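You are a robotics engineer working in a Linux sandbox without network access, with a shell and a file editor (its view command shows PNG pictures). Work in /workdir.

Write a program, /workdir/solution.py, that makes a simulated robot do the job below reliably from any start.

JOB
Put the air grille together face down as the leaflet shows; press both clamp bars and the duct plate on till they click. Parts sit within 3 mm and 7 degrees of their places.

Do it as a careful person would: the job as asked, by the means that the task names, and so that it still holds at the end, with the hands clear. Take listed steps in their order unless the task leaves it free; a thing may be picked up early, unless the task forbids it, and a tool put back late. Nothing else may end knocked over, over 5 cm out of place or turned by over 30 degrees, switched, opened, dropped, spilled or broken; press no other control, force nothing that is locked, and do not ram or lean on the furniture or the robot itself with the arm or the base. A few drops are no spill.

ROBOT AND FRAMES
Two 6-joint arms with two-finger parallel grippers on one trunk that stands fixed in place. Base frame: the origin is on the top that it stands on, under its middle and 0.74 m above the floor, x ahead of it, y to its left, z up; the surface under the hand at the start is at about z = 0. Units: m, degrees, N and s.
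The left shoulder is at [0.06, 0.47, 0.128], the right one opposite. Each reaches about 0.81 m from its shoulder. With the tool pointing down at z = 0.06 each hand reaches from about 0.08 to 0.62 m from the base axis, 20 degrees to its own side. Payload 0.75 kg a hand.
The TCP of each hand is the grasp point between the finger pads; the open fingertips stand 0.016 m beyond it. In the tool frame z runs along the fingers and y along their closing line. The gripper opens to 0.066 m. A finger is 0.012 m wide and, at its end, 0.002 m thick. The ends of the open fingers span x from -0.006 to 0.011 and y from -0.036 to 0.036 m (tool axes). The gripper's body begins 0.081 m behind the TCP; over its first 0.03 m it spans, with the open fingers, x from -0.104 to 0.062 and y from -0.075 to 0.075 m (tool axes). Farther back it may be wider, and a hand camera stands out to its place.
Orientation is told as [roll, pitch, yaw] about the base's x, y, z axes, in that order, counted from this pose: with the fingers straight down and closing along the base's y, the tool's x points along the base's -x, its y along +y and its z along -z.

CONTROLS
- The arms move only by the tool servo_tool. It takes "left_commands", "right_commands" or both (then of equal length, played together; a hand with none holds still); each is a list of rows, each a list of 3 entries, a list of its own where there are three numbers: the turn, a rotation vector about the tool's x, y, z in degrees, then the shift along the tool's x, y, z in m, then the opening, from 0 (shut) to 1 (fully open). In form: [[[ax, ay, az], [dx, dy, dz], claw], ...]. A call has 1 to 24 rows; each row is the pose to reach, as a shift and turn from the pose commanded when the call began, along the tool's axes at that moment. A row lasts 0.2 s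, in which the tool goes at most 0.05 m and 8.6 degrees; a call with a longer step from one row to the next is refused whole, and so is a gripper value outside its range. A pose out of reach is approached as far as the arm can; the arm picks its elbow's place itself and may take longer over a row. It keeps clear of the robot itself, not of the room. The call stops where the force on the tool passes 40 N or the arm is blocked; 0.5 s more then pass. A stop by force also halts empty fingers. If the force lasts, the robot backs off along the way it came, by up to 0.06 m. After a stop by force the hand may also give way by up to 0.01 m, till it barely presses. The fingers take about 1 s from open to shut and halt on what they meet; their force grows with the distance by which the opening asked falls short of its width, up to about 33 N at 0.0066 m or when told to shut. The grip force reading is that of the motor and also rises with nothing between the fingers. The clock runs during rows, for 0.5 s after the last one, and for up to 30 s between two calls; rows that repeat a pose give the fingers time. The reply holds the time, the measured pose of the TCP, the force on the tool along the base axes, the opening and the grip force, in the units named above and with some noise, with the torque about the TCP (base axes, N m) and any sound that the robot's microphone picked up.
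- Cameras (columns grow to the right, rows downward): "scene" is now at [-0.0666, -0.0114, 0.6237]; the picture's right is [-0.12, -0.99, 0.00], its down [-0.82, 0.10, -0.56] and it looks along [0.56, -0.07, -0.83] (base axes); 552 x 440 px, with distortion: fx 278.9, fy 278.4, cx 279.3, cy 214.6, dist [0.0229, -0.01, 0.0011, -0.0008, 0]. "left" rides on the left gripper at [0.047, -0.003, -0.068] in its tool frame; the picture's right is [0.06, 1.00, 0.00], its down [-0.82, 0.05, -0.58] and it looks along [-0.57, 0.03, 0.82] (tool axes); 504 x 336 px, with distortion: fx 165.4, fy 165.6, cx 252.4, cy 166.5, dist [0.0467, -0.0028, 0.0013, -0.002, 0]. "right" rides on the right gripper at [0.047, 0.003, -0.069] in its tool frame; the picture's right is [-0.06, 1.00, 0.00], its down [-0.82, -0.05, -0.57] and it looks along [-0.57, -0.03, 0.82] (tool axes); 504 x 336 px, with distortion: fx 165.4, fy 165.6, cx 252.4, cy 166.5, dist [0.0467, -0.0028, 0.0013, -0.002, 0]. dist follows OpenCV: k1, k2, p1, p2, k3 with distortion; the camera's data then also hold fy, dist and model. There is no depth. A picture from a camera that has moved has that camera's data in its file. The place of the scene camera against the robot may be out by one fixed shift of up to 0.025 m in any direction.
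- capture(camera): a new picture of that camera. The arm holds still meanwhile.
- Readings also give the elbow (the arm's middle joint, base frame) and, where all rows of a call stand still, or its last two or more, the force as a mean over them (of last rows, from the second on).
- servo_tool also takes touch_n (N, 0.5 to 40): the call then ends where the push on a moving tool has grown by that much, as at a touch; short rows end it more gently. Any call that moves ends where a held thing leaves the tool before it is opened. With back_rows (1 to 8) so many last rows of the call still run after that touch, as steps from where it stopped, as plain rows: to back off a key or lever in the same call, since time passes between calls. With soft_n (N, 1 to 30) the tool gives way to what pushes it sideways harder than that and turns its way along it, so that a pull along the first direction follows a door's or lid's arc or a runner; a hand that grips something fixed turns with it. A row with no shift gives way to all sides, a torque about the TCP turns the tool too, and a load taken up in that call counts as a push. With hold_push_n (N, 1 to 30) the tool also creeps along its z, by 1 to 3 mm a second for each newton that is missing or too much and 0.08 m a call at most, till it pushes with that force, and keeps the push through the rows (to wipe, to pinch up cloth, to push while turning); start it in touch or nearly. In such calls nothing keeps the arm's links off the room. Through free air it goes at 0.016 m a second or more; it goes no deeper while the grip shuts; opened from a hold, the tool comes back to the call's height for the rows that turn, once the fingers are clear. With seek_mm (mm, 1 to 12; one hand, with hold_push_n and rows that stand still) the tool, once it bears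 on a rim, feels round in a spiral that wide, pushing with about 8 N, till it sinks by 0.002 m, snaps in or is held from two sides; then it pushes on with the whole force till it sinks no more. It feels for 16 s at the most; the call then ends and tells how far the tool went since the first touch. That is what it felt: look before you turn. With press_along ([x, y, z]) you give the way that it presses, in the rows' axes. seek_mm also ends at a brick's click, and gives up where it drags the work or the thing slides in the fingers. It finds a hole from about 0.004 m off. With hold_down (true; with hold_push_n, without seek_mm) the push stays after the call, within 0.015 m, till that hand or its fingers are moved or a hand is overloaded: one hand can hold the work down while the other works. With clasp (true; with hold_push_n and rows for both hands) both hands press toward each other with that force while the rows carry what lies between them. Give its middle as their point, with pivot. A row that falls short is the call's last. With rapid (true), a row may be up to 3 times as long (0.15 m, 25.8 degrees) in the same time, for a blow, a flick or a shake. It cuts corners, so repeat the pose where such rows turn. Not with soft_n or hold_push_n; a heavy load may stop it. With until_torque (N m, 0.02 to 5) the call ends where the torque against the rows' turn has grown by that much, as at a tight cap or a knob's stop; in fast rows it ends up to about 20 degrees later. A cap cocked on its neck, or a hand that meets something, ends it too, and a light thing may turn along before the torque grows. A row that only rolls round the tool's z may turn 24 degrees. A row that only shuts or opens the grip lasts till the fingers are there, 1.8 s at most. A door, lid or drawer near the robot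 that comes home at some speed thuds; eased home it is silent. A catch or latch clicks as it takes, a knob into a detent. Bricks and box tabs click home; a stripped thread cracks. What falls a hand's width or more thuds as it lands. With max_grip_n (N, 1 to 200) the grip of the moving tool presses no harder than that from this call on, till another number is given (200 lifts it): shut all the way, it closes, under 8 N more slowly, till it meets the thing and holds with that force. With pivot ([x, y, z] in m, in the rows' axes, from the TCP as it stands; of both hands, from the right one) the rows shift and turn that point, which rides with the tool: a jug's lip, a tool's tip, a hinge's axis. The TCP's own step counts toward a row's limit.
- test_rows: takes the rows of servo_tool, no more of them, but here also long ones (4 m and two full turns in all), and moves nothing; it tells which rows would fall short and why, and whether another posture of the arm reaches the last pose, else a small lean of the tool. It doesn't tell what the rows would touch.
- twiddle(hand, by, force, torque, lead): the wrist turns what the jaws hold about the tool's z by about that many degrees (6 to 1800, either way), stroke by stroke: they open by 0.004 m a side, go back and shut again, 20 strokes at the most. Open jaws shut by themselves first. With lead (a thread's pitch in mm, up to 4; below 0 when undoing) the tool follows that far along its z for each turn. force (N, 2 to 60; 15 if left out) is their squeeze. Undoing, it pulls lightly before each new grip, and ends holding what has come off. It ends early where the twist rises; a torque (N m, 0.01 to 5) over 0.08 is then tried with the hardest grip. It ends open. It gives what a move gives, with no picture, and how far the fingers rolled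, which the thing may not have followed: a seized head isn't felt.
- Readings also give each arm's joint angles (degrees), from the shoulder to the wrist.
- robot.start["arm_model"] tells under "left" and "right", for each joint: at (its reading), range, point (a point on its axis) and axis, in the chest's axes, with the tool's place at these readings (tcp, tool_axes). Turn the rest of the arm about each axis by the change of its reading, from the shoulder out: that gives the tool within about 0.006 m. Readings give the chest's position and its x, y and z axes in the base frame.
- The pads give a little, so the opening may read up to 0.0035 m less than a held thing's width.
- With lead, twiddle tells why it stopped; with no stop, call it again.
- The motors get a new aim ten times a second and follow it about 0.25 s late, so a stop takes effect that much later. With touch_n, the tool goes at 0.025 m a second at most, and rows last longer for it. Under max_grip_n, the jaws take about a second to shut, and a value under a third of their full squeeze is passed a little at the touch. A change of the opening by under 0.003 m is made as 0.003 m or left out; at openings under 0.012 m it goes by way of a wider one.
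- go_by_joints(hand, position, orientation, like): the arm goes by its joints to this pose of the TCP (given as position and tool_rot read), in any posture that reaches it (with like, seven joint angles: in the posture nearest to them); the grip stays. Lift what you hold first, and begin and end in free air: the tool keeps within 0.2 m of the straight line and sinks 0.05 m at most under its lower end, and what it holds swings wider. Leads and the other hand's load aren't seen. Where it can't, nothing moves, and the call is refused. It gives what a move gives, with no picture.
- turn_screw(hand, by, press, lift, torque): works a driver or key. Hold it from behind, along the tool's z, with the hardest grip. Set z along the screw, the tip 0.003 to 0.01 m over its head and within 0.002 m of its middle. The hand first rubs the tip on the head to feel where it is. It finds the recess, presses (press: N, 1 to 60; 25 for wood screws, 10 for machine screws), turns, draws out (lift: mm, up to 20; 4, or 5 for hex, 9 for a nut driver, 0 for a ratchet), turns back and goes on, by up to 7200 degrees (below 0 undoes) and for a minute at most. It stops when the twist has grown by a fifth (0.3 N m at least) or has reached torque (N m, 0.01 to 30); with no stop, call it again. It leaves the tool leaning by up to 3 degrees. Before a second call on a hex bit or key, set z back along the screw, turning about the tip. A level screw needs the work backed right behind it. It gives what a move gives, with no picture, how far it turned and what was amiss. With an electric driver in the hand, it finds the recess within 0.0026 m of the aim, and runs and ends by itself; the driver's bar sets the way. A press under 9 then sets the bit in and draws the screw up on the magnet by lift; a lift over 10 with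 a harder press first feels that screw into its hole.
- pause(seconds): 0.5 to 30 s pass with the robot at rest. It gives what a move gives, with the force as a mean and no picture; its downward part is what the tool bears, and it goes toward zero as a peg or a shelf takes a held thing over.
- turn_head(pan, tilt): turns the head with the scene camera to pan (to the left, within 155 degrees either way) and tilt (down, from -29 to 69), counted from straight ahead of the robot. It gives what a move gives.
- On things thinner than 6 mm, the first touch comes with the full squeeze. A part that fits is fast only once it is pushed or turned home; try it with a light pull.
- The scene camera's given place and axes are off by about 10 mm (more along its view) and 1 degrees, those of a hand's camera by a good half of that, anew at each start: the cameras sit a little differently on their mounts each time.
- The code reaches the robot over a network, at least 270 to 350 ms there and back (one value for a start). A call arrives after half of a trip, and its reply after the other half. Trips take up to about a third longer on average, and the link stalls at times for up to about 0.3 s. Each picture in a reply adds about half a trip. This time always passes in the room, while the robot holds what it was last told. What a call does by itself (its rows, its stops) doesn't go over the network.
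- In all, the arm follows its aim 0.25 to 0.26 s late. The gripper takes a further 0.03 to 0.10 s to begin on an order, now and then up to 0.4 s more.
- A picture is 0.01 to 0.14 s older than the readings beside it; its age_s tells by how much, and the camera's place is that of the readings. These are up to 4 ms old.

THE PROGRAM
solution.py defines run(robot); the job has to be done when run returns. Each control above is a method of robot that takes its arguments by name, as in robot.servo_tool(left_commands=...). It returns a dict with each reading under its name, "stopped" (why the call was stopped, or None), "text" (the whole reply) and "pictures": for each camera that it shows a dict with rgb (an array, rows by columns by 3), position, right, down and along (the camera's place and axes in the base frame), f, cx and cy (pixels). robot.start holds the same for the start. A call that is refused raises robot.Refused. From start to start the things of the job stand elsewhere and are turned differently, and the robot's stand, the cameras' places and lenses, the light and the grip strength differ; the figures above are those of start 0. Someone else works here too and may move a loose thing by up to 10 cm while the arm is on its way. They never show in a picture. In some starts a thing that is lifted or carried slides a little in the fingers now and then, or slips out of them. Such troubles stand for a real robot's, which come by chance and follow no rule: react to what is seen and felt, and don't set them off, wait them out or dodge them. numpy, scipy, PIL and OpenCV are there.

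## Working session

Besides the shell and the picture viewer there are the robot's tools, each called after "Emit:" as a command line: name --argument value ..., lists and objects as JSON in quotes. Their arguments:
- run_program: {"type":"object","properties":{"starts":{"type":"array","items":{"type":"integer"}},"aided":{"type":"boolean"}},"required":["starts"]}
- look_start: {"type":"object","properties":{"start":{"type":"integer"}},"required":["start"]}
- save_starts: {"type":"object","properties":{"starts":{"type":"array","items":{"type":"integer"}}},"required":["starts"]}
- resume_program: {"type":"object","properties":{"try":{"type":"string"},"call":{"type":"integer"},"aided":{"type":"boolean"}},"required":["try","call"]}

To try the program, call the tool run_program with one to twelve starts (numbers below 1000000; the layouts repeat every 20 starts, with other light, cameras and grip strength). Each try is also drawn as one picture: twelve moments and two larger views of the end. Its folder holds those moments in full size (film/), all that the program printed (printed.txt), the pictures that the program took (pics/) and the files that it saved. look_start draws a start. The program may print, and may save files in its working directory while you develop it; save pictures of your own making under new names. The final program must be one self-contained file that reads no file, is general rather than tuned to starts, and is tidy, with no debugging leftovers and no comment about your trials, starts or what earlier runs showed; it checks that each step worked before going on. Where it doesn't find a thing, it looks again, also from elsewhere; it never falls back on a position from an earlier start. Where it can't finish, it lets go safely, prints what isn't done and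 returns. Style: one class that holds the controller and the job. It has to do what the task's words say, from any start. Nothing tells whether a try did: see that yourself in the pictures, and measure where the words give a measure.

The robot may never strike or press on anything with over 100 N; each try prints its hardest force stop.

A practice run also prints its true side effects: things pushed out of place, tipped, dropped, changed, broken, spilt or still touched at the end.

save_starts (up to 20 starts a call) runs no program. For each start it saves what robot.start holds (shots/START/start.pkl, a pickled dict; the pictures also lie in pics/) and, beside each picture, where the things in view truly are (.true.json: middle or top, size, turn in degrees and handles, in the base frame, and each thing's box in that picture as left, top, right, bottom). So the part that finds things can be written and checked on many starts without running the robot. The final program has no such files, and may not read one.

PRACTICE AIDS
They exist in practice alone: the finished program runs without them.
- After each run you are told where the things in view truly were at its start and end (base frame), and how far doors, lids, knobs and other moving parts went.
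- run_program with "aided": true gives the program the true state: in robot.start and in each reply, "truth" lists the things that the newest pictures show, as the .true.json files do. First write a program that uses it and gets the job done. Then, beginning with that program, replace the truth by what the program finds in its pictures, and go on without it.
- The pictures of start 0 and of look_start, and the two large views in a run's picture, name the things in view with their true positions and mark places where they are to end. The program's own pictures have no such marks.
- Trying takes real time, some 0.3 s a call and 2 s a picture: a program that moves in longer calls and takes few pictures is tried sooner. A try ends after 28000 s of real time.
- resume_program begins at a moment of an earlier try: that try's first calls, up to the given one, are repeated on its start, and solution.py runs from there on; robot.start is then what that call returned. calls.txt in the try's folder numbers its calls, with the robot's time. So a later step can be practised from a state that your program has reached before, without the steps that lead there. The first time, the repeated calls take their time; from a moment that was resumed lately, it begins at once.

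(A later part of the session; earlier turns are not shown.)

View /workdir/v/a.png

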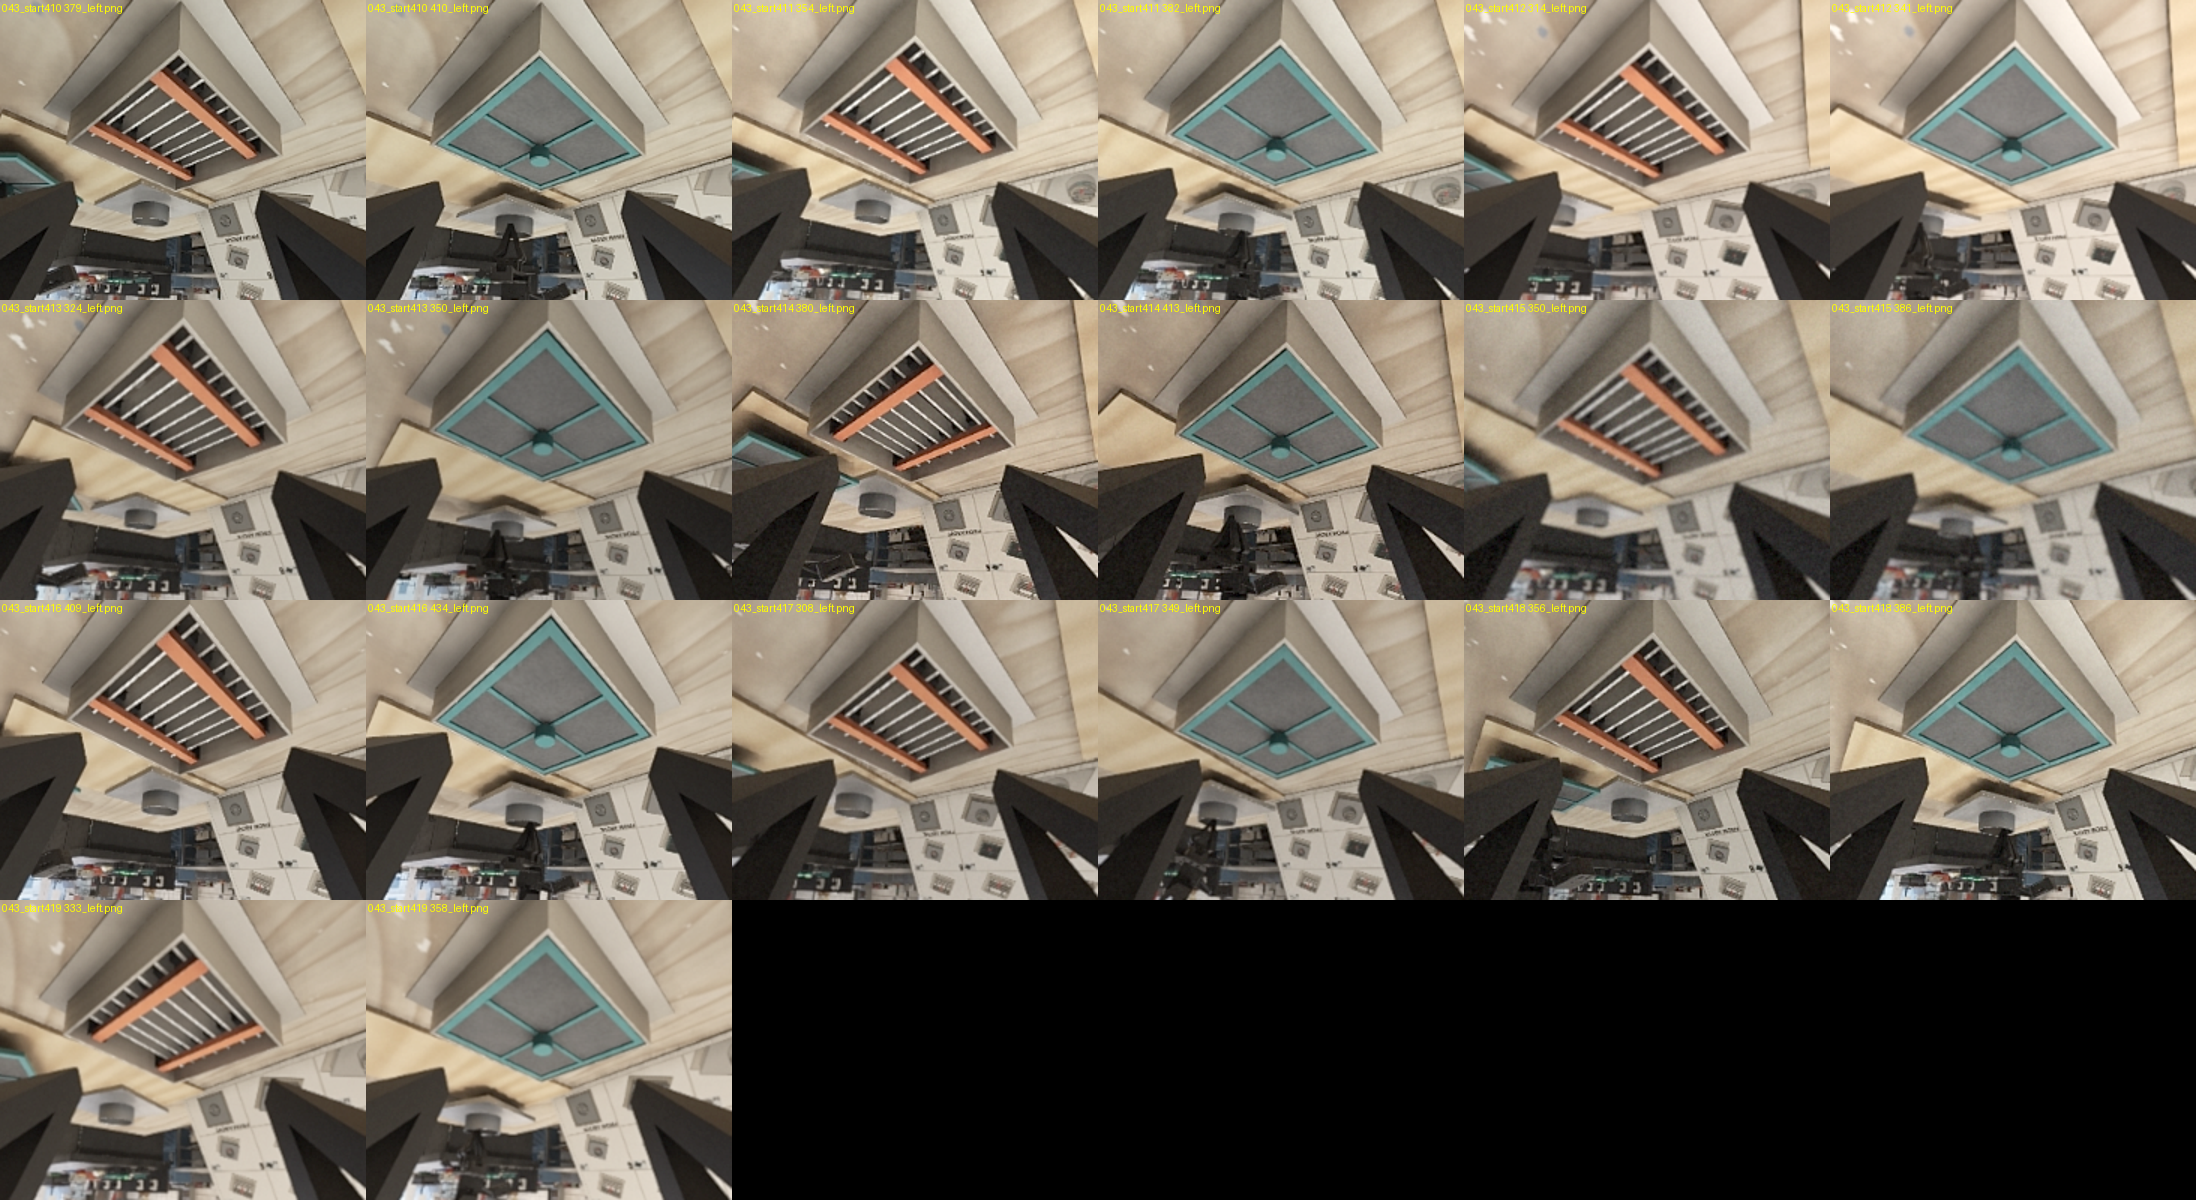

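View /workdir/runs/043_start416/film.png

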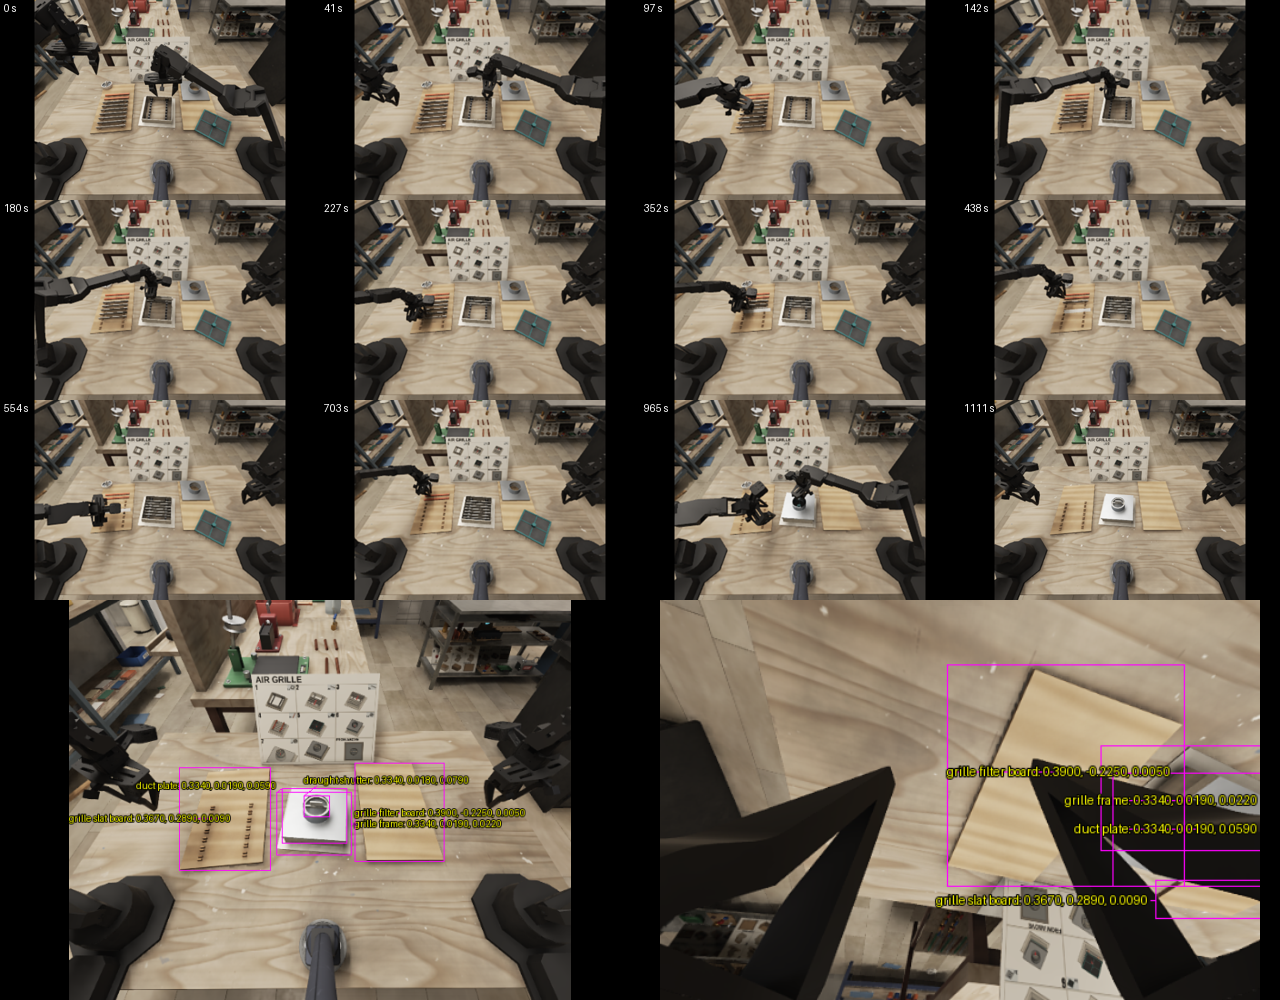

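Emit:
run_program --starts '[420,421,422,423,424,425,426,427,428,429]' --aided false

```text
start 420: the program ran to its end; ended at 873 s after 401 calls; force stops 0; side effects: none; picture: runs/044_start420/film.png
truly, at the start (base frame, m): grille frame middle [0.335, 0.02, 0.022], turned -84.0 degrees; grille slat middle [0.225, 0.27, 0.019], turned -90.0 degrees; grille slat middle [0.253, 0.27, 0.019], turned -90.0 degrees; grille slat middle [0.281, 0.27, 0.019], turned -90.0 degrees; grille slat middle [0.309, 0.27, 0.019], turned -90.0 degrees; grille slat middle [0.337, 0.27, 0.019], turned -90.0 degrees; grille slat middle [0.365, 0.27, 0.019], turned -90.0 degrees; grille slat middle [0.393, 0.27, 0.019], turned -90.0 degrees; filter cassette middle [0.237, -0.291, 0.021], turned 123.0 degrees; draught shutter middle [0.537, 0.302, 0.028], turned -70.0 degrees; clamp bar middle [0.427, 0.27, 0.014], turned 0.0 degrees; clamp bar middle [0.459, 0.27, 0.014], turned 0.0 degrees; duct plate middle [0.485, -0.225, 0.032], turned -90.0 degrees; grille filter board middle [0.39, -0.225, 0.005], turned -90.0 degrees; grille slat board middle [0.38, 0.27, 0.009], turned -90.0 degrees; air grille leaflet middle [0.676, 0.02, 0.133], turned -90.0 degrees
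truly, at the end (base frame, m): grille frame middle [0.34, 0.012, 0.022], turned -84.0 degrees; draught shutter middle [0.341, 0.011, 0.079], turned -84.0 degrees; duct plate middle [0.34, 0.012, 0.059], turned -174.0 degrees; grille slat board middle [0.38, 0.27, 0.009], turned -90.0 degrees; grille filter board middle [0.39, -0.225, 0.005], turned -90.0 degrees
The grille is assembled.

start 421: the program ran to its end; ended at 1089 s after 462 calls; force stops 0; side effects: none; picture: runs/044_start421/film.png
truly, at the start (base frame, m): grille frame middle [0.37, 0.02, 0.022], turned 2.0 degrees; grille slat middle [0.219, 0.288, 0.019], turned -95.0 degrees; grille slat middle [0.247, 0.285, 0.019], turned -95.0 degrees; grille slat middle [0.275, 0.283, 0.019], turned -95.0 degrees; grille slat middle [0.303, 0.28, 0.019], turned -95.0 degrees; grille slat middle [0.331, 0.278, 0.019], turned -95.0 degrees; grille slat middle [0.359, 0.276, 0.019], turned -95.0 degrees; grille slat middle [0.387, 0.273, 0.019], turned -95.0 degrees; filter cassette middle [0.25, -0.293, 0.021], turned -179.0 degrees; draught shutter middle [0.523, 0.301, 0.028], turned 2.0 degrees; clamp bar middle [0.42, 0.27, 0.014], turned -5.0 degrees; clamp bar middle [0.468, 0.136, 0.005], turned -95.0 degrees; duct plate middle [0.485, -0.225, 0.032], turned -90.0 degrees; grille filter board middle [0.39, -0.225, 0.005], turned -90.0 degrees; grille slat board middle [0.374, 0.274, 0.009], turned -95.0 degrees; air grille leaflet middle [0.676, 0.02, 0.133], turned -90.0 degrees
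truly, at the end (base frame, m): grille frame middle [0.382, 0.005, 0.022], turned 3.0 degrees; draught shutter middle [0.381, 0.006, 0.079], turned 1.0 degrees; duct plate middle [0.382, 0.005, 0.059], turned -177.0 degrees; grille slat board middle [0.373, 0.274, 0.009], turned -95.0 degrees; grille filter board middle [0.39, -0.225, 0.005], turned -90.0 degrees
The grille is assembled.

start 422: the program ran to its end; ended at 793 s after 354 calls; force stops 0; side effects: none; picture: runs/044_start422/film.png
truly, at the start (base frame, m): grille frame middle [0.29, 0.009, 0.022], turned -78.0 degrees; grille slat middle [0.168, 0.27, 0.019], turned -86.0 degrees; grille slat middle [0.196, 0.272, 0.019], turned -86.0 degrees; grille slat middle [0.224, 0.274, 0.019], turned -86.0 degrees; grille slat middle [0.252, 0.276, 0.019], turned -86.0 degrees; grille slat middle [0.28, 0.277, 0.019], turned -86.0 degrees; grille slat middle [0.308, 0.279, 0.019], turned -86.0 degrees; grille slat middle [0.336, 0.281, 0.019], turned -86.0 degrees; filter cassette middle [0.247, -0.25, 0.021], turned -89.0 degrees; draught shutter middle [0.46, 0.288, 0.028], turned -86.0 degrees; clamp bar middle [0.37, 0.283, 0.014], turned 4.0 degrees; clamp bar middle [0.402, 0.285, 0.014], turned 4.0 degrees; duct plate middle [0.442, -0.247, 0.032], turned -89.0 degrees; grille slat board middle [0.323, 0.28, 0.009], turned -86.0 degrees; grille filter board middle [0.347, -0.249, 0.005], turned -89.0 degrees; air grille leaflet middle [0.628, 0.002, 0.133], turned -89.0 degrees
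truly, at the end (base frame, m): grille frame middle [0.292, 0.008, 0.022], turned -77.0 degrees; draught shutter middle [0.292, 0.008, 0.079], turned -77.0 degrees; duct plate middle [0.292, 0.008, 0.059], turned -77.0 degrees; grille slat board middle [0.323, 0.28, 0.009], turned -86.0 degrees; grille filter board middle [0.347, -0.249, 0.005], turned -89.0 degrees
The grille is assembled.

start 423: the program ran to its end; ended at 867 s after 374 calls; force stops 0; side effects: none; picture: runs/044_start423/film.png
truly, at the start (base frame, m): grille frame middle [0.295, 0.017, 0.022], turned 2.0 degrees; grille slat middle [0.225, 0.27, 0.019], turned -90.0 degrees; grille slat middle [0.253, 0.27, 0.019], turned -90.0 degrees; grille slat middle [0.281, 0.27, 0.019], turned -90.0 degrees; grille slat middle [0.309, 0.27, 0.019], turned -90.0 degrees; grille slat middle [0.337, 0.27, 0.019], turned -90.0 degrees; grille slat middle [0.365, 0.27, 0.019], turned -90.0 degrees; grille slat middle [0.393, 0.27, 0.019], turned -90.0 degrees; filter cassette middle [0.227, -0.236, 0.021], turned -75.0 degrees; draught shutter middle [0.569, 0.324, 0.026], turned 94.0 degrees; clamp bar middle [0.427, 0.27, 0.014], turned 0.0 degrees; clamp bar middle [0.459, 0.27, 0.014], turned 0.0 degrees; duct plate middle [0.487, -0.222, 0.032], turned -90.0 degrees; grille slat board middle [0.38, 0.27, 0.009], turned -90.0 degrees; grille filter board middle [0.392, -0.221, 0.005], turned -90.0 degrees; air grille leaflet middle [0.679, 0.023, 0.133], turned -90.0 degrees
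truly, at the end (base frame, m): grille frame middle [0.299, 0.01, 0.022], turned 2.0 degrees; draught shutter middle [0.299, 0.009, 0.079], turned 180.0 degrees; duct plate middle [0.299, 0.01, 0.059], turned -88.0 degrees; grille slat board middle [0.38, 0.27, 0.009], turned -90.0 degrees; grille filter board middle [0.392, -0.221, 0.005], turned -90.0 degrees
The grille is assembled.

start 424: the program ran to its end; ended at 1019 s after 449 calls; force stops 0; side effects: none; picture: runs/044_start424/film.png
truly, at the start (base frame, m): grille frame middle [0.292, -0.018, 0.022], turned -83.0 degrees; grille slat middle [0.166, 0.238, 0.019], turned -89.0 degrees; grille slat middle [0.194, 0.239, 0.019], turned -89.0 degrees; grille slat middle [0.222, 0.239, 0.019], turned -89.0 degrees; grille slat middle [0.25, 0.239, 0.019], turned -89.0 degrees; grille slat middle [0.278, 0.24, 0.019], turned -89.0 degrees; grille slat middle [0.306, 0.24, 0.019], turned -89.0 degrees; grille slat middle [0.334, 0.24, 0.019], turned -89.0 degrees; filter cassette middle [0.198, -0.26, 0.021], turned -23.0 degrees; draught shutter middle [0.481, 0.264, 0.028], turned -170.0 degrees; clamp bar middle [0.368, 0.241, 0.014], turned 1.0 degrees; clamp bar middle [0.4, 0.241, 0.014], turned 1.0 degrees; duct plate middle [0.435, -0.275, 0.032], turned -90.0 degrees; grille slat board middle [0.321, 0.24, 0.009], turned -89.0 degrees; grille filter board middle [0.34, -0.275, 0.005], turned -90.0 degrees; air grille leaflet middle [0.626, -0.03, 0.133], turned -90.0 degrees
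truly, at the end (base frame, m): grille frame middle [0.296, -0.02, 0.022], turned -83.0 degrees; draught shutter middle [0.296, -0.019, 0.079], turned 97.0 degrees; duct plate middle [0.296, -0.02, 0.059], turned -83.0 degrees; grille filter board middle [0.34, -0.275, 0.005], turned -90.0 degrees; grille slat board middle [0.321, 0.242, 0.009], turned -90.0 degrees
stopped in row 5 (left hand): the held thing left the tool; the commanded pose is now the measured one
stopped in row 5 (left hand): the held thing left the tool; the commanded pose is now the measured one
The grille is assembled.

start 425: the program ran to its end; ended at 834 s after 376 calls; force stops 0; side effects: none; picture: runs/044_start425/film.png
truly, at the start (base frame, m): grille frame middle [0.285, -0.029, 0.022], turned -90.0 degrees; grille slat middle [0.171, 0.216, 0.019], turned -89.0 degrees; grille slat middle [0.199, 0.217, 0.019], turned -89.0 degrees; grille slat middle [0.227, 0.217, 0.019], turned -89.0 degrees; grille slat middle [0.255, 0.218, 0.019], turned -89.0 degrees; grille slat middle [0.283, 0.219, 0.019], turned -89.0 degrees; grille slat middle [0.311, 0.22, 0.019], turned -89.0 degrees; grille slat middle [0.339, 0.22, 0.019], turned -89.0 degrees; filter cassette middle [0.24, -0.275, 0.021], turned -90.0 degrees; draught shutter middle [0.469, 0.32, 0.028], turned 67.0 degrees; clamp bar middle [0.373, 0.221, 0.014], turned 1.0 degrees; clamp bar middle [0.405, 0.222, 0.014], turned 1.0 degrees; duct plate middle [0.435, -0.275, 0.032], turned -90.0 degrees; grille slat board middle [0.326, 0.22, 0.009], turned -89.0 degrees; grille filter board middle [0.34, -0.275, 0.005], turned -90.0 degrees; air grille leaflet middle [0.626, -0.03, 0.133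], turned -90.0 degrees
truly, at the end (base frame, m): grille frame middle [0.289, -0.031, 0.022], turned -90.0 degrees; draught shutter middle [0.289, -0.029, 0.079], turned -89.0 degrees; duct plate middle [0.289, -0.031, 0.059], turned -90.0 degrees; grille filter board middle [0.34, -0.275, 0.005], turned -90.0 degrees; grille slat board middle [0.325, 0.22, 0.009], turned -89.0 degrees
The grille is assembled.

start 426: the program ran to its end; ended at 1084 s after 465 calls; force stops 0; side effects: none; picture: runs/044_start426/film.png
truly, at the start (base frame, m): grille frame middle [0.38, -0.033, 0.022], turned -170.0 degrees; grille slat middle [0.22, 0.218, 0.019], turned -88.0 degrees; grille slat middle [0.248, 0.219, 0.019], turned -88.0 degrees; grille slat middle [0.276, 0.22, 0.019], turned -88.0 degrees; grille slat middle [0.304, 0.221, 0.019], turned -88.0 degrees; grille slat middle [0.332, 0.221, 0.019], turned -88.0 degrees; grille slat middle [0.36, 0.222, 0.019], turned -88.0 degrees; grille slat middle [0.388, 0.223, 0.019], turned -88.0 degrees; filter cassette middle [0.227, -0.291, 0.021], turned 175.0 degrees; draught shutter middle [0.56, 0.296, 0.027], turned 132.0 degrees; clamp bar middle [0.422, 0.224, 0.014], turned 2.0 degrees; clamp bar middle [0.454, 0.225, 0.014], turned 2.0 degrees; duct plate middle [0.485, -0.275, 0.032], turned -90.0 degrees; grille slat board middle [0.375, 0.223, 0.009], turned -88.0 degrees; grille filter board middle [0.39, -0.275, 0.005], turned -90.0 degrees; air grille leaflet middle [0.676, -0.03, 0.133], turned -90.0 degrees
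truly, at the end (base frame, m): grille frame middle [0.391, -0.031, 0.022], turned 169.0 degrees; draught shutter middle [0.39, -0.031, 0.079], turned 168.0 degrees; duct plate middle [0.391, -0.031, 0.059], turned -101.0 degrees; grille filter board middle [0.39, -0.275, 0.005], turned -90.0 degrees; grille slat board middle [0.376, 0.223, 0.009], turned -88.0 degrees
the clamp bar is not where it was
The grille is assembled.

start 427: the program ran to its end; ended at 5058 s after 1040 calls; force stops 1, the hardest at 40 N; side effects: none; picture: runs/044_start427/film.png
truly, at the start (base frame, m): grille frame middle [0.312, 0.051, 0.022], turned -100.0 degrees; grille slat middle [0.225, 0.32, 0.019], turned -90.0 degrees; grille slat middle [0.253, 0.32, 0.019], turned -90.0 degrees; grille slat middle [0.281, 0.32, 0.019], turned -90.0 degrees; grille slat middle [0.309, 0.32, 0.019], turned -90.0 degrees; grille slat middle [0.337, 0.32, 0.019], turned -90.0 degrees; grille slat middle [0.365, 0.32, 0.019], turned -90.0 degrees; grille slat middle [0.393, 0.32, 0.019], turned -90.0 degrees; filter cassette middle [0.269, -0.188, 0.021], turned -100.0 degrees; draught shutter middle [0.571, 0.345, 0.026], turned 129.0 degrees; clamp bar middle [0.427, 0.32, 0.014], turned 0.0 degrees; clamp bar middle [0.459, 0.32, 0.014], turned 0.0 degrees; duct plate middle [0.495, -0.206, 0.032], turned -89.0 degrees; grille slat board middle [0.38, 0.32, 0.009], turned -90.0 degrees; grille filter board middle [0.399, -0.208, 0.005], turned -89.0 degrees; air grille leaflet middle [0.681, 0.042, 0.133], turned -89.0 degrees
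truly, at the end (base frame, m): grille frame middle [0.315, 0.066, 0.022], turned -102.0 degrees; grille slat middle [0.374, 0.052, 0.014], turned -102.0 degrees; grille slat middle [0.354, 0.056, 0.014], turned -102.0 degrees; grille slat middle [0.334, 0.061, 0.014], turned -102.0 degrees; grille slat middle [0.309, 0.32, 0.019], turned -90.0 degrees; grille slat middle [0.337, 0.32, 0.019], turned -90.0 degrees; grille slat middle [0.365, 0.32, 0.019], turned -90.0 degrees; grille slat middle [0.393, 0.32, 0.019], turned -90.0 degrees; filter cassette middle [0.291, -0.183, 0.021], turned -86.0 degrees; draught shutter middle [0.571, 0.345, 0.026], turned 129.0 degrees; clamp bar middle [0.427, 0.32, 0.014], turned 0.0 degrees; clamp bar middle [0.459, 0.32, 0.014], turned 0.0 degrees; duct plate middle [0.504, -0.209, 0.032], turned -86.0 degrees; grille slat board middle [0.38, 0.32, 0.009], turned -90.0 degrees; grille filter board middle [0.401, -0.216, 0.005], turned -87.0 degrees
no slat is to be found
no slat is to be found
no slat is to be found
stopped in row 1 (right hand): the force on the tool passed its limit at 40 N (the readings are from after the stop); the commanded pose is now the measured one
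no slat is to be found
the slat is not where it was
no slat is to be found
the fingers missed the slat
the fingers missed the slat
the fingers missed the slat
Not fitted: slat, slat, slat, slat, clamp bar, clamp bar, filter cassette, duct plate, draught shutter

start 428: the program ran to its end; ended at 891 s after 386 calls; force stops 0; side effects: none; picture: runs/044_start428/film.png
truly, at the start (base frame, m): grille frame middle [0.288, -0.016, 0.022], turned 88.0 degrees; grille slat middle [0.167, 0.275, 0.019], turned -97.0 degrees; grille slat middle [0.195, 0.271, 0.019], turned -97.0 degrees; grille slat middle [0.223, 0.268, 0.019], turned -97.0 degrees; grille slat middle [0.251, 0.264, 0.019], turned -97.0 degrees; grille slat middle [0.279, 0.261, 0.019], turned -97.0 degrees; grille slat middle [0.306, 0.257, 0.019], turned -97.0 degrees; grille slat middle [0.334, 0.254, 0.019], turned -97.0 degrees; filter cassette middle [0.19, -0.254, 0.021], turned -75.0 degrees; draught shutter middle [0.504, 0.282, 0.028], turned 100.0 degrees; clamp bar middle [0.368, 0.249, 0.014], turned -7.0 degrees; clamp bar middle [0.427, 0.311, 0.014], turned -12.0 degrees; duct plate middle [0.435, -0.275, 0.032], turned -90.0 degrees; grille slat board middle [0.321, 0.255, 0.009], turned -97.0 degrees; air grille leaflet middle [0.626, -0.03, 0.133], turned -90.0 degrees; grille filter board middle [0.34, -0.275, 0.005], turned -90.0 degrees
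truly, at the end (base frame, m): grille frame middle [0.294, -0.021, 0.022], turned 87.0 degrees; draught shutter middle [0.294, -0.02, 0.079], turned 88.0 degrees; duct plate middle [0.294, -0.021, 0.059], turned -93.0 degrees; grille filter board middle [0.34, -0.275, 0.005], turned -90.0 degrees; grille slat board middle [0.322, 0.255, 0.009], turned -97.0 degrees
The grille is assembled.

start 429: the program ran to its end; ended at 780 s after 340 calls; force stops 0; side effects: none; picture: runs/044_start429/film.png
truly, at the start (base frame, m): grille frame middle [0.217, 0.023, 0.022], turned -91.0 degrees; grille slat middle [0.113, 0.258, 0.019], turned -85.0 degrees; grille slat middle [0.141, 0.26, 0.019], turned -85.0 degrees; grille slat middle [0.169, 0.263, 0.019], turned -85.0 degrees; grille slat middle [0.197, 0.265, 0.019], turned -85.0 degrees; grille slat middle [0.225, 0.268, 0.019], turned -85.0 degrees; grille slat middle [0.253, 0.27, 0.019], turned -85.0 degrees; grille slat middle [0.281, 0.272, 0.019], turned -85.0 degrees; filter cassette middle [0.14, -0.187, 0.021], turned 171.0 degrees; draught shutter middle [0.429, 0.351, 0.028], turned -89.0 degrees; clamp bar middle [0.315, 0.275, 0.014], turned 5.0 degrees; clamp bar middle [0.422, 0.2, 0.014], turned 161.0 degrees; duct plate middle [0.356, -0.321, 0.032], turned -96.0 degrees; air grille leaflet middle [0.576, 0.02, 0.133], turned -90.0 degrees; grille filter board middle [0.29, -0.225, 0.005], turned -90.0 degrees; grille slat board middle [0.268, 0.271, 0.009], turned -85.0 degrees
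truly, at the end (base frame, m): grille frame middle [0.218, 0.023, 0.022], turned -91.0 degrees; draught shutter middle [0.218, 0.024, 0.079], turned -91.0 degrees; duct plate middle [0.218, 0.023, 0.059], turned -91.0 degrees; grille slat board middle [0.267, 0.271, 0.009], turned -85.0 degrees; grille filter board middle [0.29, -0.225, 0.005], turned -90.0 degrees
The grille is assembled.
```

```bash
cd /workdir && cat seq.py; ls runs/044_start427/pics/*.png | head -70 | xargs -n1 basename | tr '\n' ' '; cat src/d_vision.py
```

```text
import glob,os,sys
from PIL import Image,ImageDraw
from zoom import stack
# seq.py RUN "indices" cols scale crop: a production run's own pictures
d='runs/'+sys.argv[1];s=float(sys.argv[4]);crop=eval(sys.argv[5])
caps=[l.split() for l in open(d+'/calls.txt') if 'capture' in l]
fs=sorted(glob.glob(d+'/pics/*.png'))[3:]
print(''.join(os.path.basename(f).split('_')[1][0] for f in fs))
ims=[]
for i in eval(sys.argv[2]):
    if i>=len(fs): continue
    im=Image.open(fs[i]).convert('RGB').crop(crop);im=im.resize((int(im.width*s),int(im.height*s)),Image.BICUBIC).point(lambda v:255*(v/255)**.75)
    ImageDraw.Draw(im).text((2,2),f'{i} #{caps[i][0]} {caps[i][1]}s '+os.path.basename(fs[i]),fill=(255,255,0));ims.append(im)
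stack(ims,'v/a.png',int(sys.argv[3]))
000_left.png 000_right.png 000_scene.png 006_scene.png 009_right.png 012_right.png 015_right.png 018_right.png 022_left.png 025_left.png 028_left.png 031_left.png 034_left.png 036_left.png 044_left.png 046_left.png 048_left.png 053_left.png 056_left.png 064_left.png 069_left.png 071_left.png 074_left.png 080_left.png 082_left.png 085_left.png 088_left.png 091_left.png 093_left.png 1006_left.png 1009_right.png 100_left.png 1011_right.png 1013_right.png 1015_scene.png 1017_left.png 1019_left.png 1021_left.png 1023_left.png 1025_left.png 1027_left.png 1029_left.png 1031_left.png 1033_left.png 1035_left.png 1037_left.png 1039_left.png 1041_left.png 1043_left.png 1045_left.png 1047_left.png 1049_left.png 1051_left.png 1054_right.png 1056_right.png 1059_right.png 105_left.png 1063_left.png 1065_left.png 107_left.png 1082_left.png 1085_right.png 1087_right.png 1089_right.png 1092_right.png 1094_right.png 109_left.png 120_left.png 126_left.png 131_left.png 
# ---------------------------------------------------------------- fitting models to pictures

CHANNELS = np.array([[0.3, 0.5, 0.2], [2.5, -2.5, 0], [0, 2.5, -2.5]])    # light, red-green, green-blue


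def distort(view, points):
    """Pixels of points given in the camera's frame."""
    x, y = np.moveaxis(points[..., :2] / np.maximum(points[..., 2:], 1), -1, 0)
    k1, k2, p1, p2 = view.dist[:4]
    r = np.minimum(x * x + y * y, 6)
    gain = 1 + k1 * r + k2 * r * r
    return np.stack([x * gain + 2 * p1 * x * y + p2 * (r + 2 * x * x),
                     y * gain + 2 * p2 * x * y + p1 * (r + 2 * y * y)], -1) * view.focal + view.centre


def project(view, points):
    return distort(view, apply(inv(view.camera), points))


def rays_of(view, pixels):
    rays = np.c_[(pixels - view.centre) / view.focal, np.ones(len(pixels))]
    for _ in range(8):
        rays[:, :2] += 0.8 * (pixels - distort(view, 10 * rays)) / view.focal
    return rays @ view.camera[:3, :3].T / norm(rays, axis=1, keepdims=True)


def make_view(picture):
    """A picture with its lens and, as `camera`, its pose as the robot reports it."""
    camera = np.eye(4)
    axes = np.transpose([picture['right'], picture['down'], picture['along']])
    camera[:3, :3] = Rotation.from_matrix(axes).as_matrix()
    camera[:3, 3] = 1000 * np.array(picture['position'])
    rgb = cv2.GaussianBlur(np.asarray(picture['rgb'], np.float32), (0, 0), 0.6)
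    return Record(rgb=rgb, camera=camera, dist=picture['dist'], size=np.array(rgb.shape[1::-1]),
                  focal=np.array([picture['f'], picture['fy']]), centre=np.array([picture['cx'], picture['cy']]),
                  hidden=np.zeros(rgb.shape[:2], bool), explained=np.zeros((8, *rgb.shape[:2]), bool),
                  fingers=[], maps={})


def features(rgb):
    """Brightness and two colour differences, in a form that does not change with the exposure."""
    return np.log(rgb + 20) @ CHANNELS.T.astype(np.float32)


def bearing(vectors):
    """Directions in the picture, in sixteenths of a turn."""
    return np.arctan2(vectors[:, 1], vectors[:, 0]) * 8 / np.pi


def outline(view, shape, T, others=(), ground='table', clip=True):
    """The edges of a model at pose T that should show, and the step across each."""
    eye, points = view.camera[:3, 3], apply(T, shape.points)
    pixels = project(view, points)
    seen = (points - eye) @ view.camera[:3, 2] > 10
    if clip:
        seen &= ((pixels > 3) & (pixels < view.size - 4)).all(1)
        seen[seen] = ~view.hidden[tuple(pixels[seen].round().astype(int).T[::-1])] | (shape.emphasis[seen] > 1)
    index = np.flatnonzero(seen)
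    bodies = [(shape, T), *others, *(view.fingers if clip else ())]
    distance = norm(points[index] - eye, axis=1)
    free = cast(bodies, eye, (points[index] - eye) / distance[:, None])[0] > distance - 0.3
    index, distance = index[free], distance[free]
    along = project(view, apply(T, shape.points[index] + shape.spans[index] / 10)) - pixels[index]
    length = norm(along, axis=1) + 1e-9
    across = along[:, ::-1] * (-1, 1) / length[:, None]
    step, bend, joined, facing = 0, 0, True, 0
    for side in (-1, 1):
        rays = rays_of(view, pixels[index] + 0.6 * side * across)
        depth, colour, normal = cast(bodies, eye, rays)
        shade = 0.55 + 0.45 * np.maximum(normal @ T[:3, 2], 0) ** 2
        step = step + side * features(np.where(np.isinf(depth)[:, None], PAINT[ground], colour * shade[:, None]))
        near = abs(depth - distance) < 0.025 * distance
        joined = joined & near
        facing = facing + side * ((depth < 1.2 * distance) * (1 + normal @ T[:3, 2]) + near)
        bend = bend + side * np.array([rays * np.minimum(depth, 1e4)[:, None], normal])
    # Inside corners and the line where a part stands lie in shadow: little brightness step shows there.
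    shaded = joined & ((bend[0] * bend[1]).sum(1) < 0) | (shape.points[index, 2] < 0.1)
    step[shaded, 0] -= np.clip(step[shaded, 0], -0.55, 0.55)
    # The outline of an orange or teal part is told by its colour alone.
    coloured = abs(step[:, 1]) > 0.8
    step[coloured, 0] = 0
    contrast = norm(step, axis=1)
    keep = contrast > 0.25
    weight = np.minimum(10 * length, 4) * np.minimum(contrast, 0.7) * np.where(shaded, 0.4, 1)
    return Record(view=view, points=shape.points[index[keep]], pixels=pixels[index[keep]],
                  across=across[keep], step=step[keep] / contrast[keep, None], weight=weight[keep],
                  outward=-np.sign(facing[keep]), emphasis=(weight * shape.emphasis[index])[keep],
                  faint=np.where(coloured, 0.1, 0.05)[keep, None])


def explain(view, bodies):
    """Marks the edges of things that are known, by direction, so that they are not taken for another thing's."""
    marks = np.zeros(view.explained.shape, np.uint8)
    for shape, T in bodies:
        edges = outline(view, shape, T, bodies)
        u, v = edges.pixels.round().astype(int).T
        for rounded in (np.floor, np.ceil):
            marks[rounded(bearing(edges.across)).astype(int) % 8, v, u] = 1
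    view.explained = np.array([cv2.dilate(mark, np.ones((5, 5), np.uint8)) for mark in marks]) > 0
    view.maps.clear()


def crossings(edges, reach):
    """Offsets and strengths of the picture's steps of the expected kind across each edge point."""
    offsets = np.arange(-reach - 1.5, reach + 1.6, 0.5)
    grid = edges.pixels[:, None] + offsets[:, None] * edges.across[:, None]
    along = edges.across[:, None, ::-1] * (-1, 1)
    rgb = sum(cv2.remap(edges.view.rgb, (grid + k * along).astype(np.float32), None, cv2.INTER_CUBIC,
                        borderMode=cv2.BORDER_REPLICATE) for k in (-1, 0, 1)) / 3 + 20
    rgb = np.maximum(rgb, 10)
    light = rgb @ CHANNELS[0]
    profile = (rgb / light[..., None]) @ CHANNELS.T
    profile[..., 0] = light / light.mean(1, keepdims=True)
    change = profile[:, 2:] - profile[:, :-2]
    slope = np.einsum('ijk,ik->ij', change, edges.step)
    before, here, after = slope[:, :-2], slope[:, 1:-1], slope[:, 2:]
    u, v = np.moveaxis(np.clip(grid[:, 2:-2] + 0.5, 0, edges.view.size - 1).astype(int), -1, 0)
    explained = edges.view.explained[bearing(edges.across).round().astype(int)[:, None] % 8, v, u]
    peak = (here > before) & (here >= after) & (here > 0) & ~explained
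    fine = 0.25 * (before - after) / np.minimum(before - 2 * here + after, -1e-9)
    return offsets[2:-2] + fine * peak, peak * here ** 2 / (here ** 2 + edges.faint ** 2)


def refine(views, shape, T, slack, others=(), ground='table', prior=None, reaches=(6, 3, 2)):
    """Fits a model's pose to one or more pictures.

    `slack` is how far it may be from `prior` along and about each of the model's own axes.
    Gives the pose and, as its score, the share of the expected edges that were found.
    """
    prior, swell = T if prior is None else prior, 0
    # Glare and blur make a thin part look thicker by `swell` pixels, which must not pass for nearness.
    stiffness = np.diag(1 / np.square([*slack, 1 if shape.emphasis.max() > 1 else 0.01]))
    nudges = [pose(d[:3], d[3:]) for d in np.eye(6) * 0.01]
    for reach in reaches:
        outlines = [outline(view, shape, T, others, ground) for view in views]
        outlines = [edges for edges in outlines if len(edges.points) >= 8]
        if not outlines:
            return Record(pose=T, score=0.0)
        offsets, strength = map(np.concatenate, zip(*(crossings(edges, reach) for edges in outlines)))
        weight, emphasis, outward = map(np.concatenate, zip(*((e.weight, e.emphasis, e.outward) for e in outlines)))

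        def shift(at):
            moves = [((project(e.view, apply(at, e.points)) - e.pixels) * e.across).sum(1) for e in outlines]
            return np.concatenate(moves) + swell * outward

        for blur in np.geomspace(reach / 2, max(reach / 6, 0.45), 6):
            now = shift(T)
            gaps = offsets - now[:, None]
            votes = strength * np.exp(-0.5 * (gaps / blur) ** 2)
            weights = emphasis / (votes.sum(1) + 0.15) / (8 * blur ** 2)
            rates = np.transpose([(shift(T @ nudge) - now) / 0.01 for nudge in nudges] + [outward])
            certainty = rates.T @ (rates * (weights * votes.sum(1))[:, None]) + stiffness
            pull = rates.T @ (weights * (votes * gaps).sum(1)) - stiffness @ [*unpose(inv(prior) @ T), swell]
            change = np.linalg.solve(certainty, pull)
            T, swell = T @ pose(change[:3], change[3:6]), swell + change[6]
    found = (strength * np.exp(-0.5 * ((offsets - shift(T)[:, None]) / 0.7) ** 2)).max(1)
    return Record(pose=T, score=np.average(found, weights=emphasis) * min(weight.sum() / len(views) / 60, 1))


def step_maps(view, tolerance):
    """For each channel and 16 directions: how clear a rising step lies within `tolerance` pixels."""
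    if tolerance not in view.maps:
        image = cv2.GaussianBlur(features(view.rgb), (0, 0), 0.6)
        dx, dy = (cv2.Sobel(image, cv2.CV_32F, *order, scale=1 / 8) for order in ((1, 0), (0, 1)))
        size = np.hypot(dx, dy)
        clear = size ** 2 / (size ** 2 + 0.05 ** 2) * ~view.hidden[..., None]
        kernel = cv2.getStructuringElement(cv2.MORPH_ELLIPSE, (2 * tolerance + 1,) * 2)
        maps = []
        for k, angle in enumerate(np.arange(16, dtype=np.float32) * np.float32(np.pi / 8)):
            match = np.maximum((dx * np.cos(angle) + dy * np.sin(angle)) / (size + 1e-6), 0) ** 8
            match[view.explained[k % 8]] = 0
            maps.append(cv2.GaussianBlur(cv2.dilate(clear * match, kernel), (0, 0), 1))
        view.maps[tolerance] = np.array(maps)
    return view.maps[tolerance]


def sweep(views, shape, T, shifts, tolerance, others=(), ground='table'):
    """How well the model matches at pose T moved by each of the shifts."""
    outlines = [outline(view, shape, T, others, ground, clip=False) for view in views]
    hopeful = np.arange(len(shifts))
    for count in (40 // len(views), 160 // len(views)):
        matches, weight = 0, 0.2 * count * len(views)
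        for edges in (edges for edges in outlines if len(edges.points) >= 8):
            view, total = edges.view, np.cumsum(edges.emphasis)
            pick = np.searchsorted(total, (np.arange(count) + 0.5) / count * total[-1])
            channel = abs(edges.step[pick]).argmax(1)
            direction = bearing(edges.across[pick] * np.sign(edges.step[pick, channel])[:, None]).round().astype(int)
            points = apply(inv(view.camera) @ T, edges.points[pick]) + (shifts[hopeful] @ view.camera[:3, :3])[:, None]
            pixels = distort(view, points.astype(np.float32))
            inside = ((pixels > 0) & (pixels < view.size - 1)).all(2)
            u, v = np.moveaxis(np.clip(pixels + 0.5, 0, view.size - 1).astype(int), -1, 0)
            inside &= ~view.hidden[v, u]
            matches = matches + (step_maps(view, tolerance)[direction % 16, v, u, channel] * inside).sum(1)
            weight = weight + inside.sum(1)
        scores = np.zeros(len(shifts))
        scores[hopeful] = matches / weight
        hopeful = np.argsort(-scores)[:max(50, len(shifts) // 12)]
    return scores


def search(views, kind, around, reach, turn, slack, others=(), tries=2, heights=(0,), tilts=((0, 0),)):
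    """Fits of a thing that lies within `reach` and `turn` of the pose `around`, best first.

    `others` are the bodies that may hide it; `heights` and `tilts` are further ways in which it may be off.
    """
    distance = np.mean([norm((around - view.camera)[:3, 3]) for view in views])
    tolerance = 2 if distance > 400 else 3
    step = tolerance * distance / views[0].focal[0]
    tiles = int(np.ceil(reach / (0.25 * distance)))
    grid = np.linspace(-1, 1, 2 * int(np.ceil(reach / tiles / step)) + 1) * reach / tiles
    shifts = np.array(list(product(grid, grid, heights))) @ around[:3, :3].T
    middles = (2 * np.arange(tiles) + 1) * reach / tiles - reach
    turn = min(turn, kind.period / 2)
    yaws = np.linspace(-turn, turn, 1 + 2 * int(turn / min(np.degrees(2 * step / kind.radius), 15) + 0.7))
    candidates = []
    for x, y, yaw, tilt in product(middles, middles, yaws if len(yaws) > 1 else [0], tilts):
        T = around @ flat(x, y, 0, yaw) @ pose(turn=(*tilt, 0))
        scores = sweep(views, kind.shape, T, shifts, tolerance, others if reach < 100 else (), kind.ground)
        candidates += [(scores[i], pose(shifts[i]) @ T) for i in np.argsort(-scores)[:40]]
    starts = []
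    for score, T in sorted(candidates, key=lambda c: -c[0]):
        if len(starts) < tries and score > 0.15 and all(gap(kind, T, S) > 4 * step for S in starts):
            starts.append(T)
    near = reach <= 15
    if near:
        starts += [around @ flat(x) for x in ((0, -5, 5) if kind.slim else (0,))]
    reaches = (2 * tolerance + 1, 4, 3, 2)
    fits = [refine(views, kind.shape, T, slack, others, kind.ground, around if near else T, reaches) for T in starts]
    distinct = []
    for fit in sorted(fits, key=lambda fit: 0.004 * near * gap(kind, fit.pose, around) - fit.score):
        if kind.name == BAR.name and max(tints(views, kind, fit.pose, REDNESS)) < 0.42:
            continue
        if all(gap(kind, fit.pose, better.pose) > 8 for better in distinct):
            distinct.append(fit)
    return distinct


def gap(kind, A, B):
    """How far apart two poses of a thing lie on the table, at its rim."""
    return norm(A[:2, 3] - B[:2, 3]) + kind.radius * abs(np.radians(wrap(yaw_of(A) - yaw_of(B), kind.period))) / 2


def tints(views, kind, T, cue):
    """How much more of a colour the top of a long part has than most of the picture, wherever it shows."""
    found = []
    for view in views:
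        pixels = project(view, apply(T, [(x, 0, kind.top) for x in range(-70, 71, 10)]))
        u, v = np.clip(pixels.round(), 0, view.size - 1).astype(int).T
        colour = np.where(view.hidden, np.nan, np.log(view.rgb + 20) @ np.float32(cue))
        if not view.hidden[v, u].all():
            found.append(np.nanmedian(colour[v, u]) - np.nanmedian(colour[::4, ::4]))
    return found or [0]


def follow_ends(view, kind, T, lengthwise):
    """Corrects the pose of a slat or bar in the fingers (its x pointing away) from where its ends show.

    Its far end tells best how it has turned about the pads, its near end how far it has slid `lengthwise`.
    """
    cue = np.log(view.rgb + 20) @ np.float32(kind.cue)
    length, width, top = kind.shape.points.max(0)
    pads, pitches, shifts = pose(np.add(kind.pinch, (0, 0, 3))), np.arange(-24, 24.1, 0.25), np.arange(-6, 6.1, 0.25)
    poses = np.array([T @ pads @ pose(turn=(0, pitch, 0)) @ inv(pads) for pitch in pitches])
    poses = poses[:, None] @ [flat(shift) for shift in shifts]

    def across(x, z, *pixels):
        """The cue on the part and on both sides of it, some columns and rows from a place on it."""
        left, right = (project(view, (poses @ (x, y, z, 1))[..., :3]) + pixels for y in (width, -width))
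        beside = (right - left) * (0.5 + 2 / norm(right - left, axis=2, keepdims=True))
        return np.array([cv2.remap(cue, np.float32((left + right) / 2 + side * beside), None, cv2.INTER_LINEAR,
                                   borderValue=np.nan) for side in (0, -1, 1)])

    def clear(cues, faint):
        """How clearly the first of the cues stands out from the others."""
        rise = np.nan_to_num(cues[0] - np.max(cues[1:], 0)).clip(0)
        return rise ** 2 / (rise ** 2 + faint ** 2) * (1 + 0.2 * np.minimum(rise, 0.5))

    far = np.max([clear([*across(length, top, aside, -1.5), across(length, top, aside, 1.5)[0]], 0.04)
                  * np.mean([clear(across(length - back, top, aside, 0), 0.04) for back in (7, 16, 26, 40)], 0)
                  for aside in (-1.2, 0, 1.2)], 0)
    near = -(shifts / (5 if lengthwise else 2.5)) ** 2
    if apply(T, (-length, 0, 0))[2] > FRAME.top - 2:
        end = across(-length, 0, 0, 1.5)
        near = near + clear([end[0], end[1:].min(0), across(-length, 0, 0, -1.5)[0]], 0.07)
    if kind is SLAT and apply(T, (-length, 0, top))[2] > FRAME.top - 2:
        near = near + clear([across(-length, top, 0, rows)[0] for rows in (1.5, -1.5)], 0.07) / 2
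    doubt = abs(pitches) / 120 + np.minimum(abs(pitches) / 12, 0.25)
    total = 2.5 * np.maximum(far - 0.6, 0) + near / 2 - doubt[:, None]
    pitch, shift = np.unravel_index(total.argmax(), total.shape)
    return poses[pitch, shift if lengthwise else len(shifts) // 2]


def find_mount(view, hand, opening):
    """Where the camera really sits on the hand, from the outline of the fingertips."""
    side, lift = SIDE[hand], flat(z=11)
    nominal = flat(47, -3 * side, -68.8) @ pose(turn=(-2 * side, -35, 0)) @ flat(yaw=90 - 3.43 * side)
    tips = model(moved(finger_solids(opening), lift), 1)
    tips = only(tips, tips.points[:, 2] > 1.1)
    tips.emphasis[:] = 1
    T = view.camera @ inv(lift @ nominal)
    steps = np.arange(-21, 22, 1.5)
    shifts = np.array(list(product(steps, steps, steps[::2]))) @ view.camera[:3, :3].T
    T = pose(shifts[sweep([view], tips, T, shifts, 2).argmax()]) @ T
    fit = refine([view], tips, T, (9, 9, 9, 0.5, 0.5, 0.5), reaches=(8, 5, 3, 2))
    return inv(fit.pose @ lift) @ view.camera


def hide_fingers(view, tool, opening):
    """Marks the part of a hand camera's picture that its own fingers cover."""
    view.fingers = [(model(finger_solids(opening, whole=True), 99), tool)]
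    u, v = np.meshgrid(np.arange(1.5, view.size[0], 4), np.arange(1.5, view.size[1], 4))
    depth = cast(view.fingers, view.camera[:3, 3], rays_of(view, np.c_[u.ravel(), v.ravel()]))[0].reshape(u.shape)
    covered = cv2.resize(np.isfinite(depth).astype(np.uint8), tuple(view.size), interpolation=cv2.INTER_NEAREST)
    view.hidden = cv2.dilate(covered, np.ones((7, 7), np.uint8)) > 0
```

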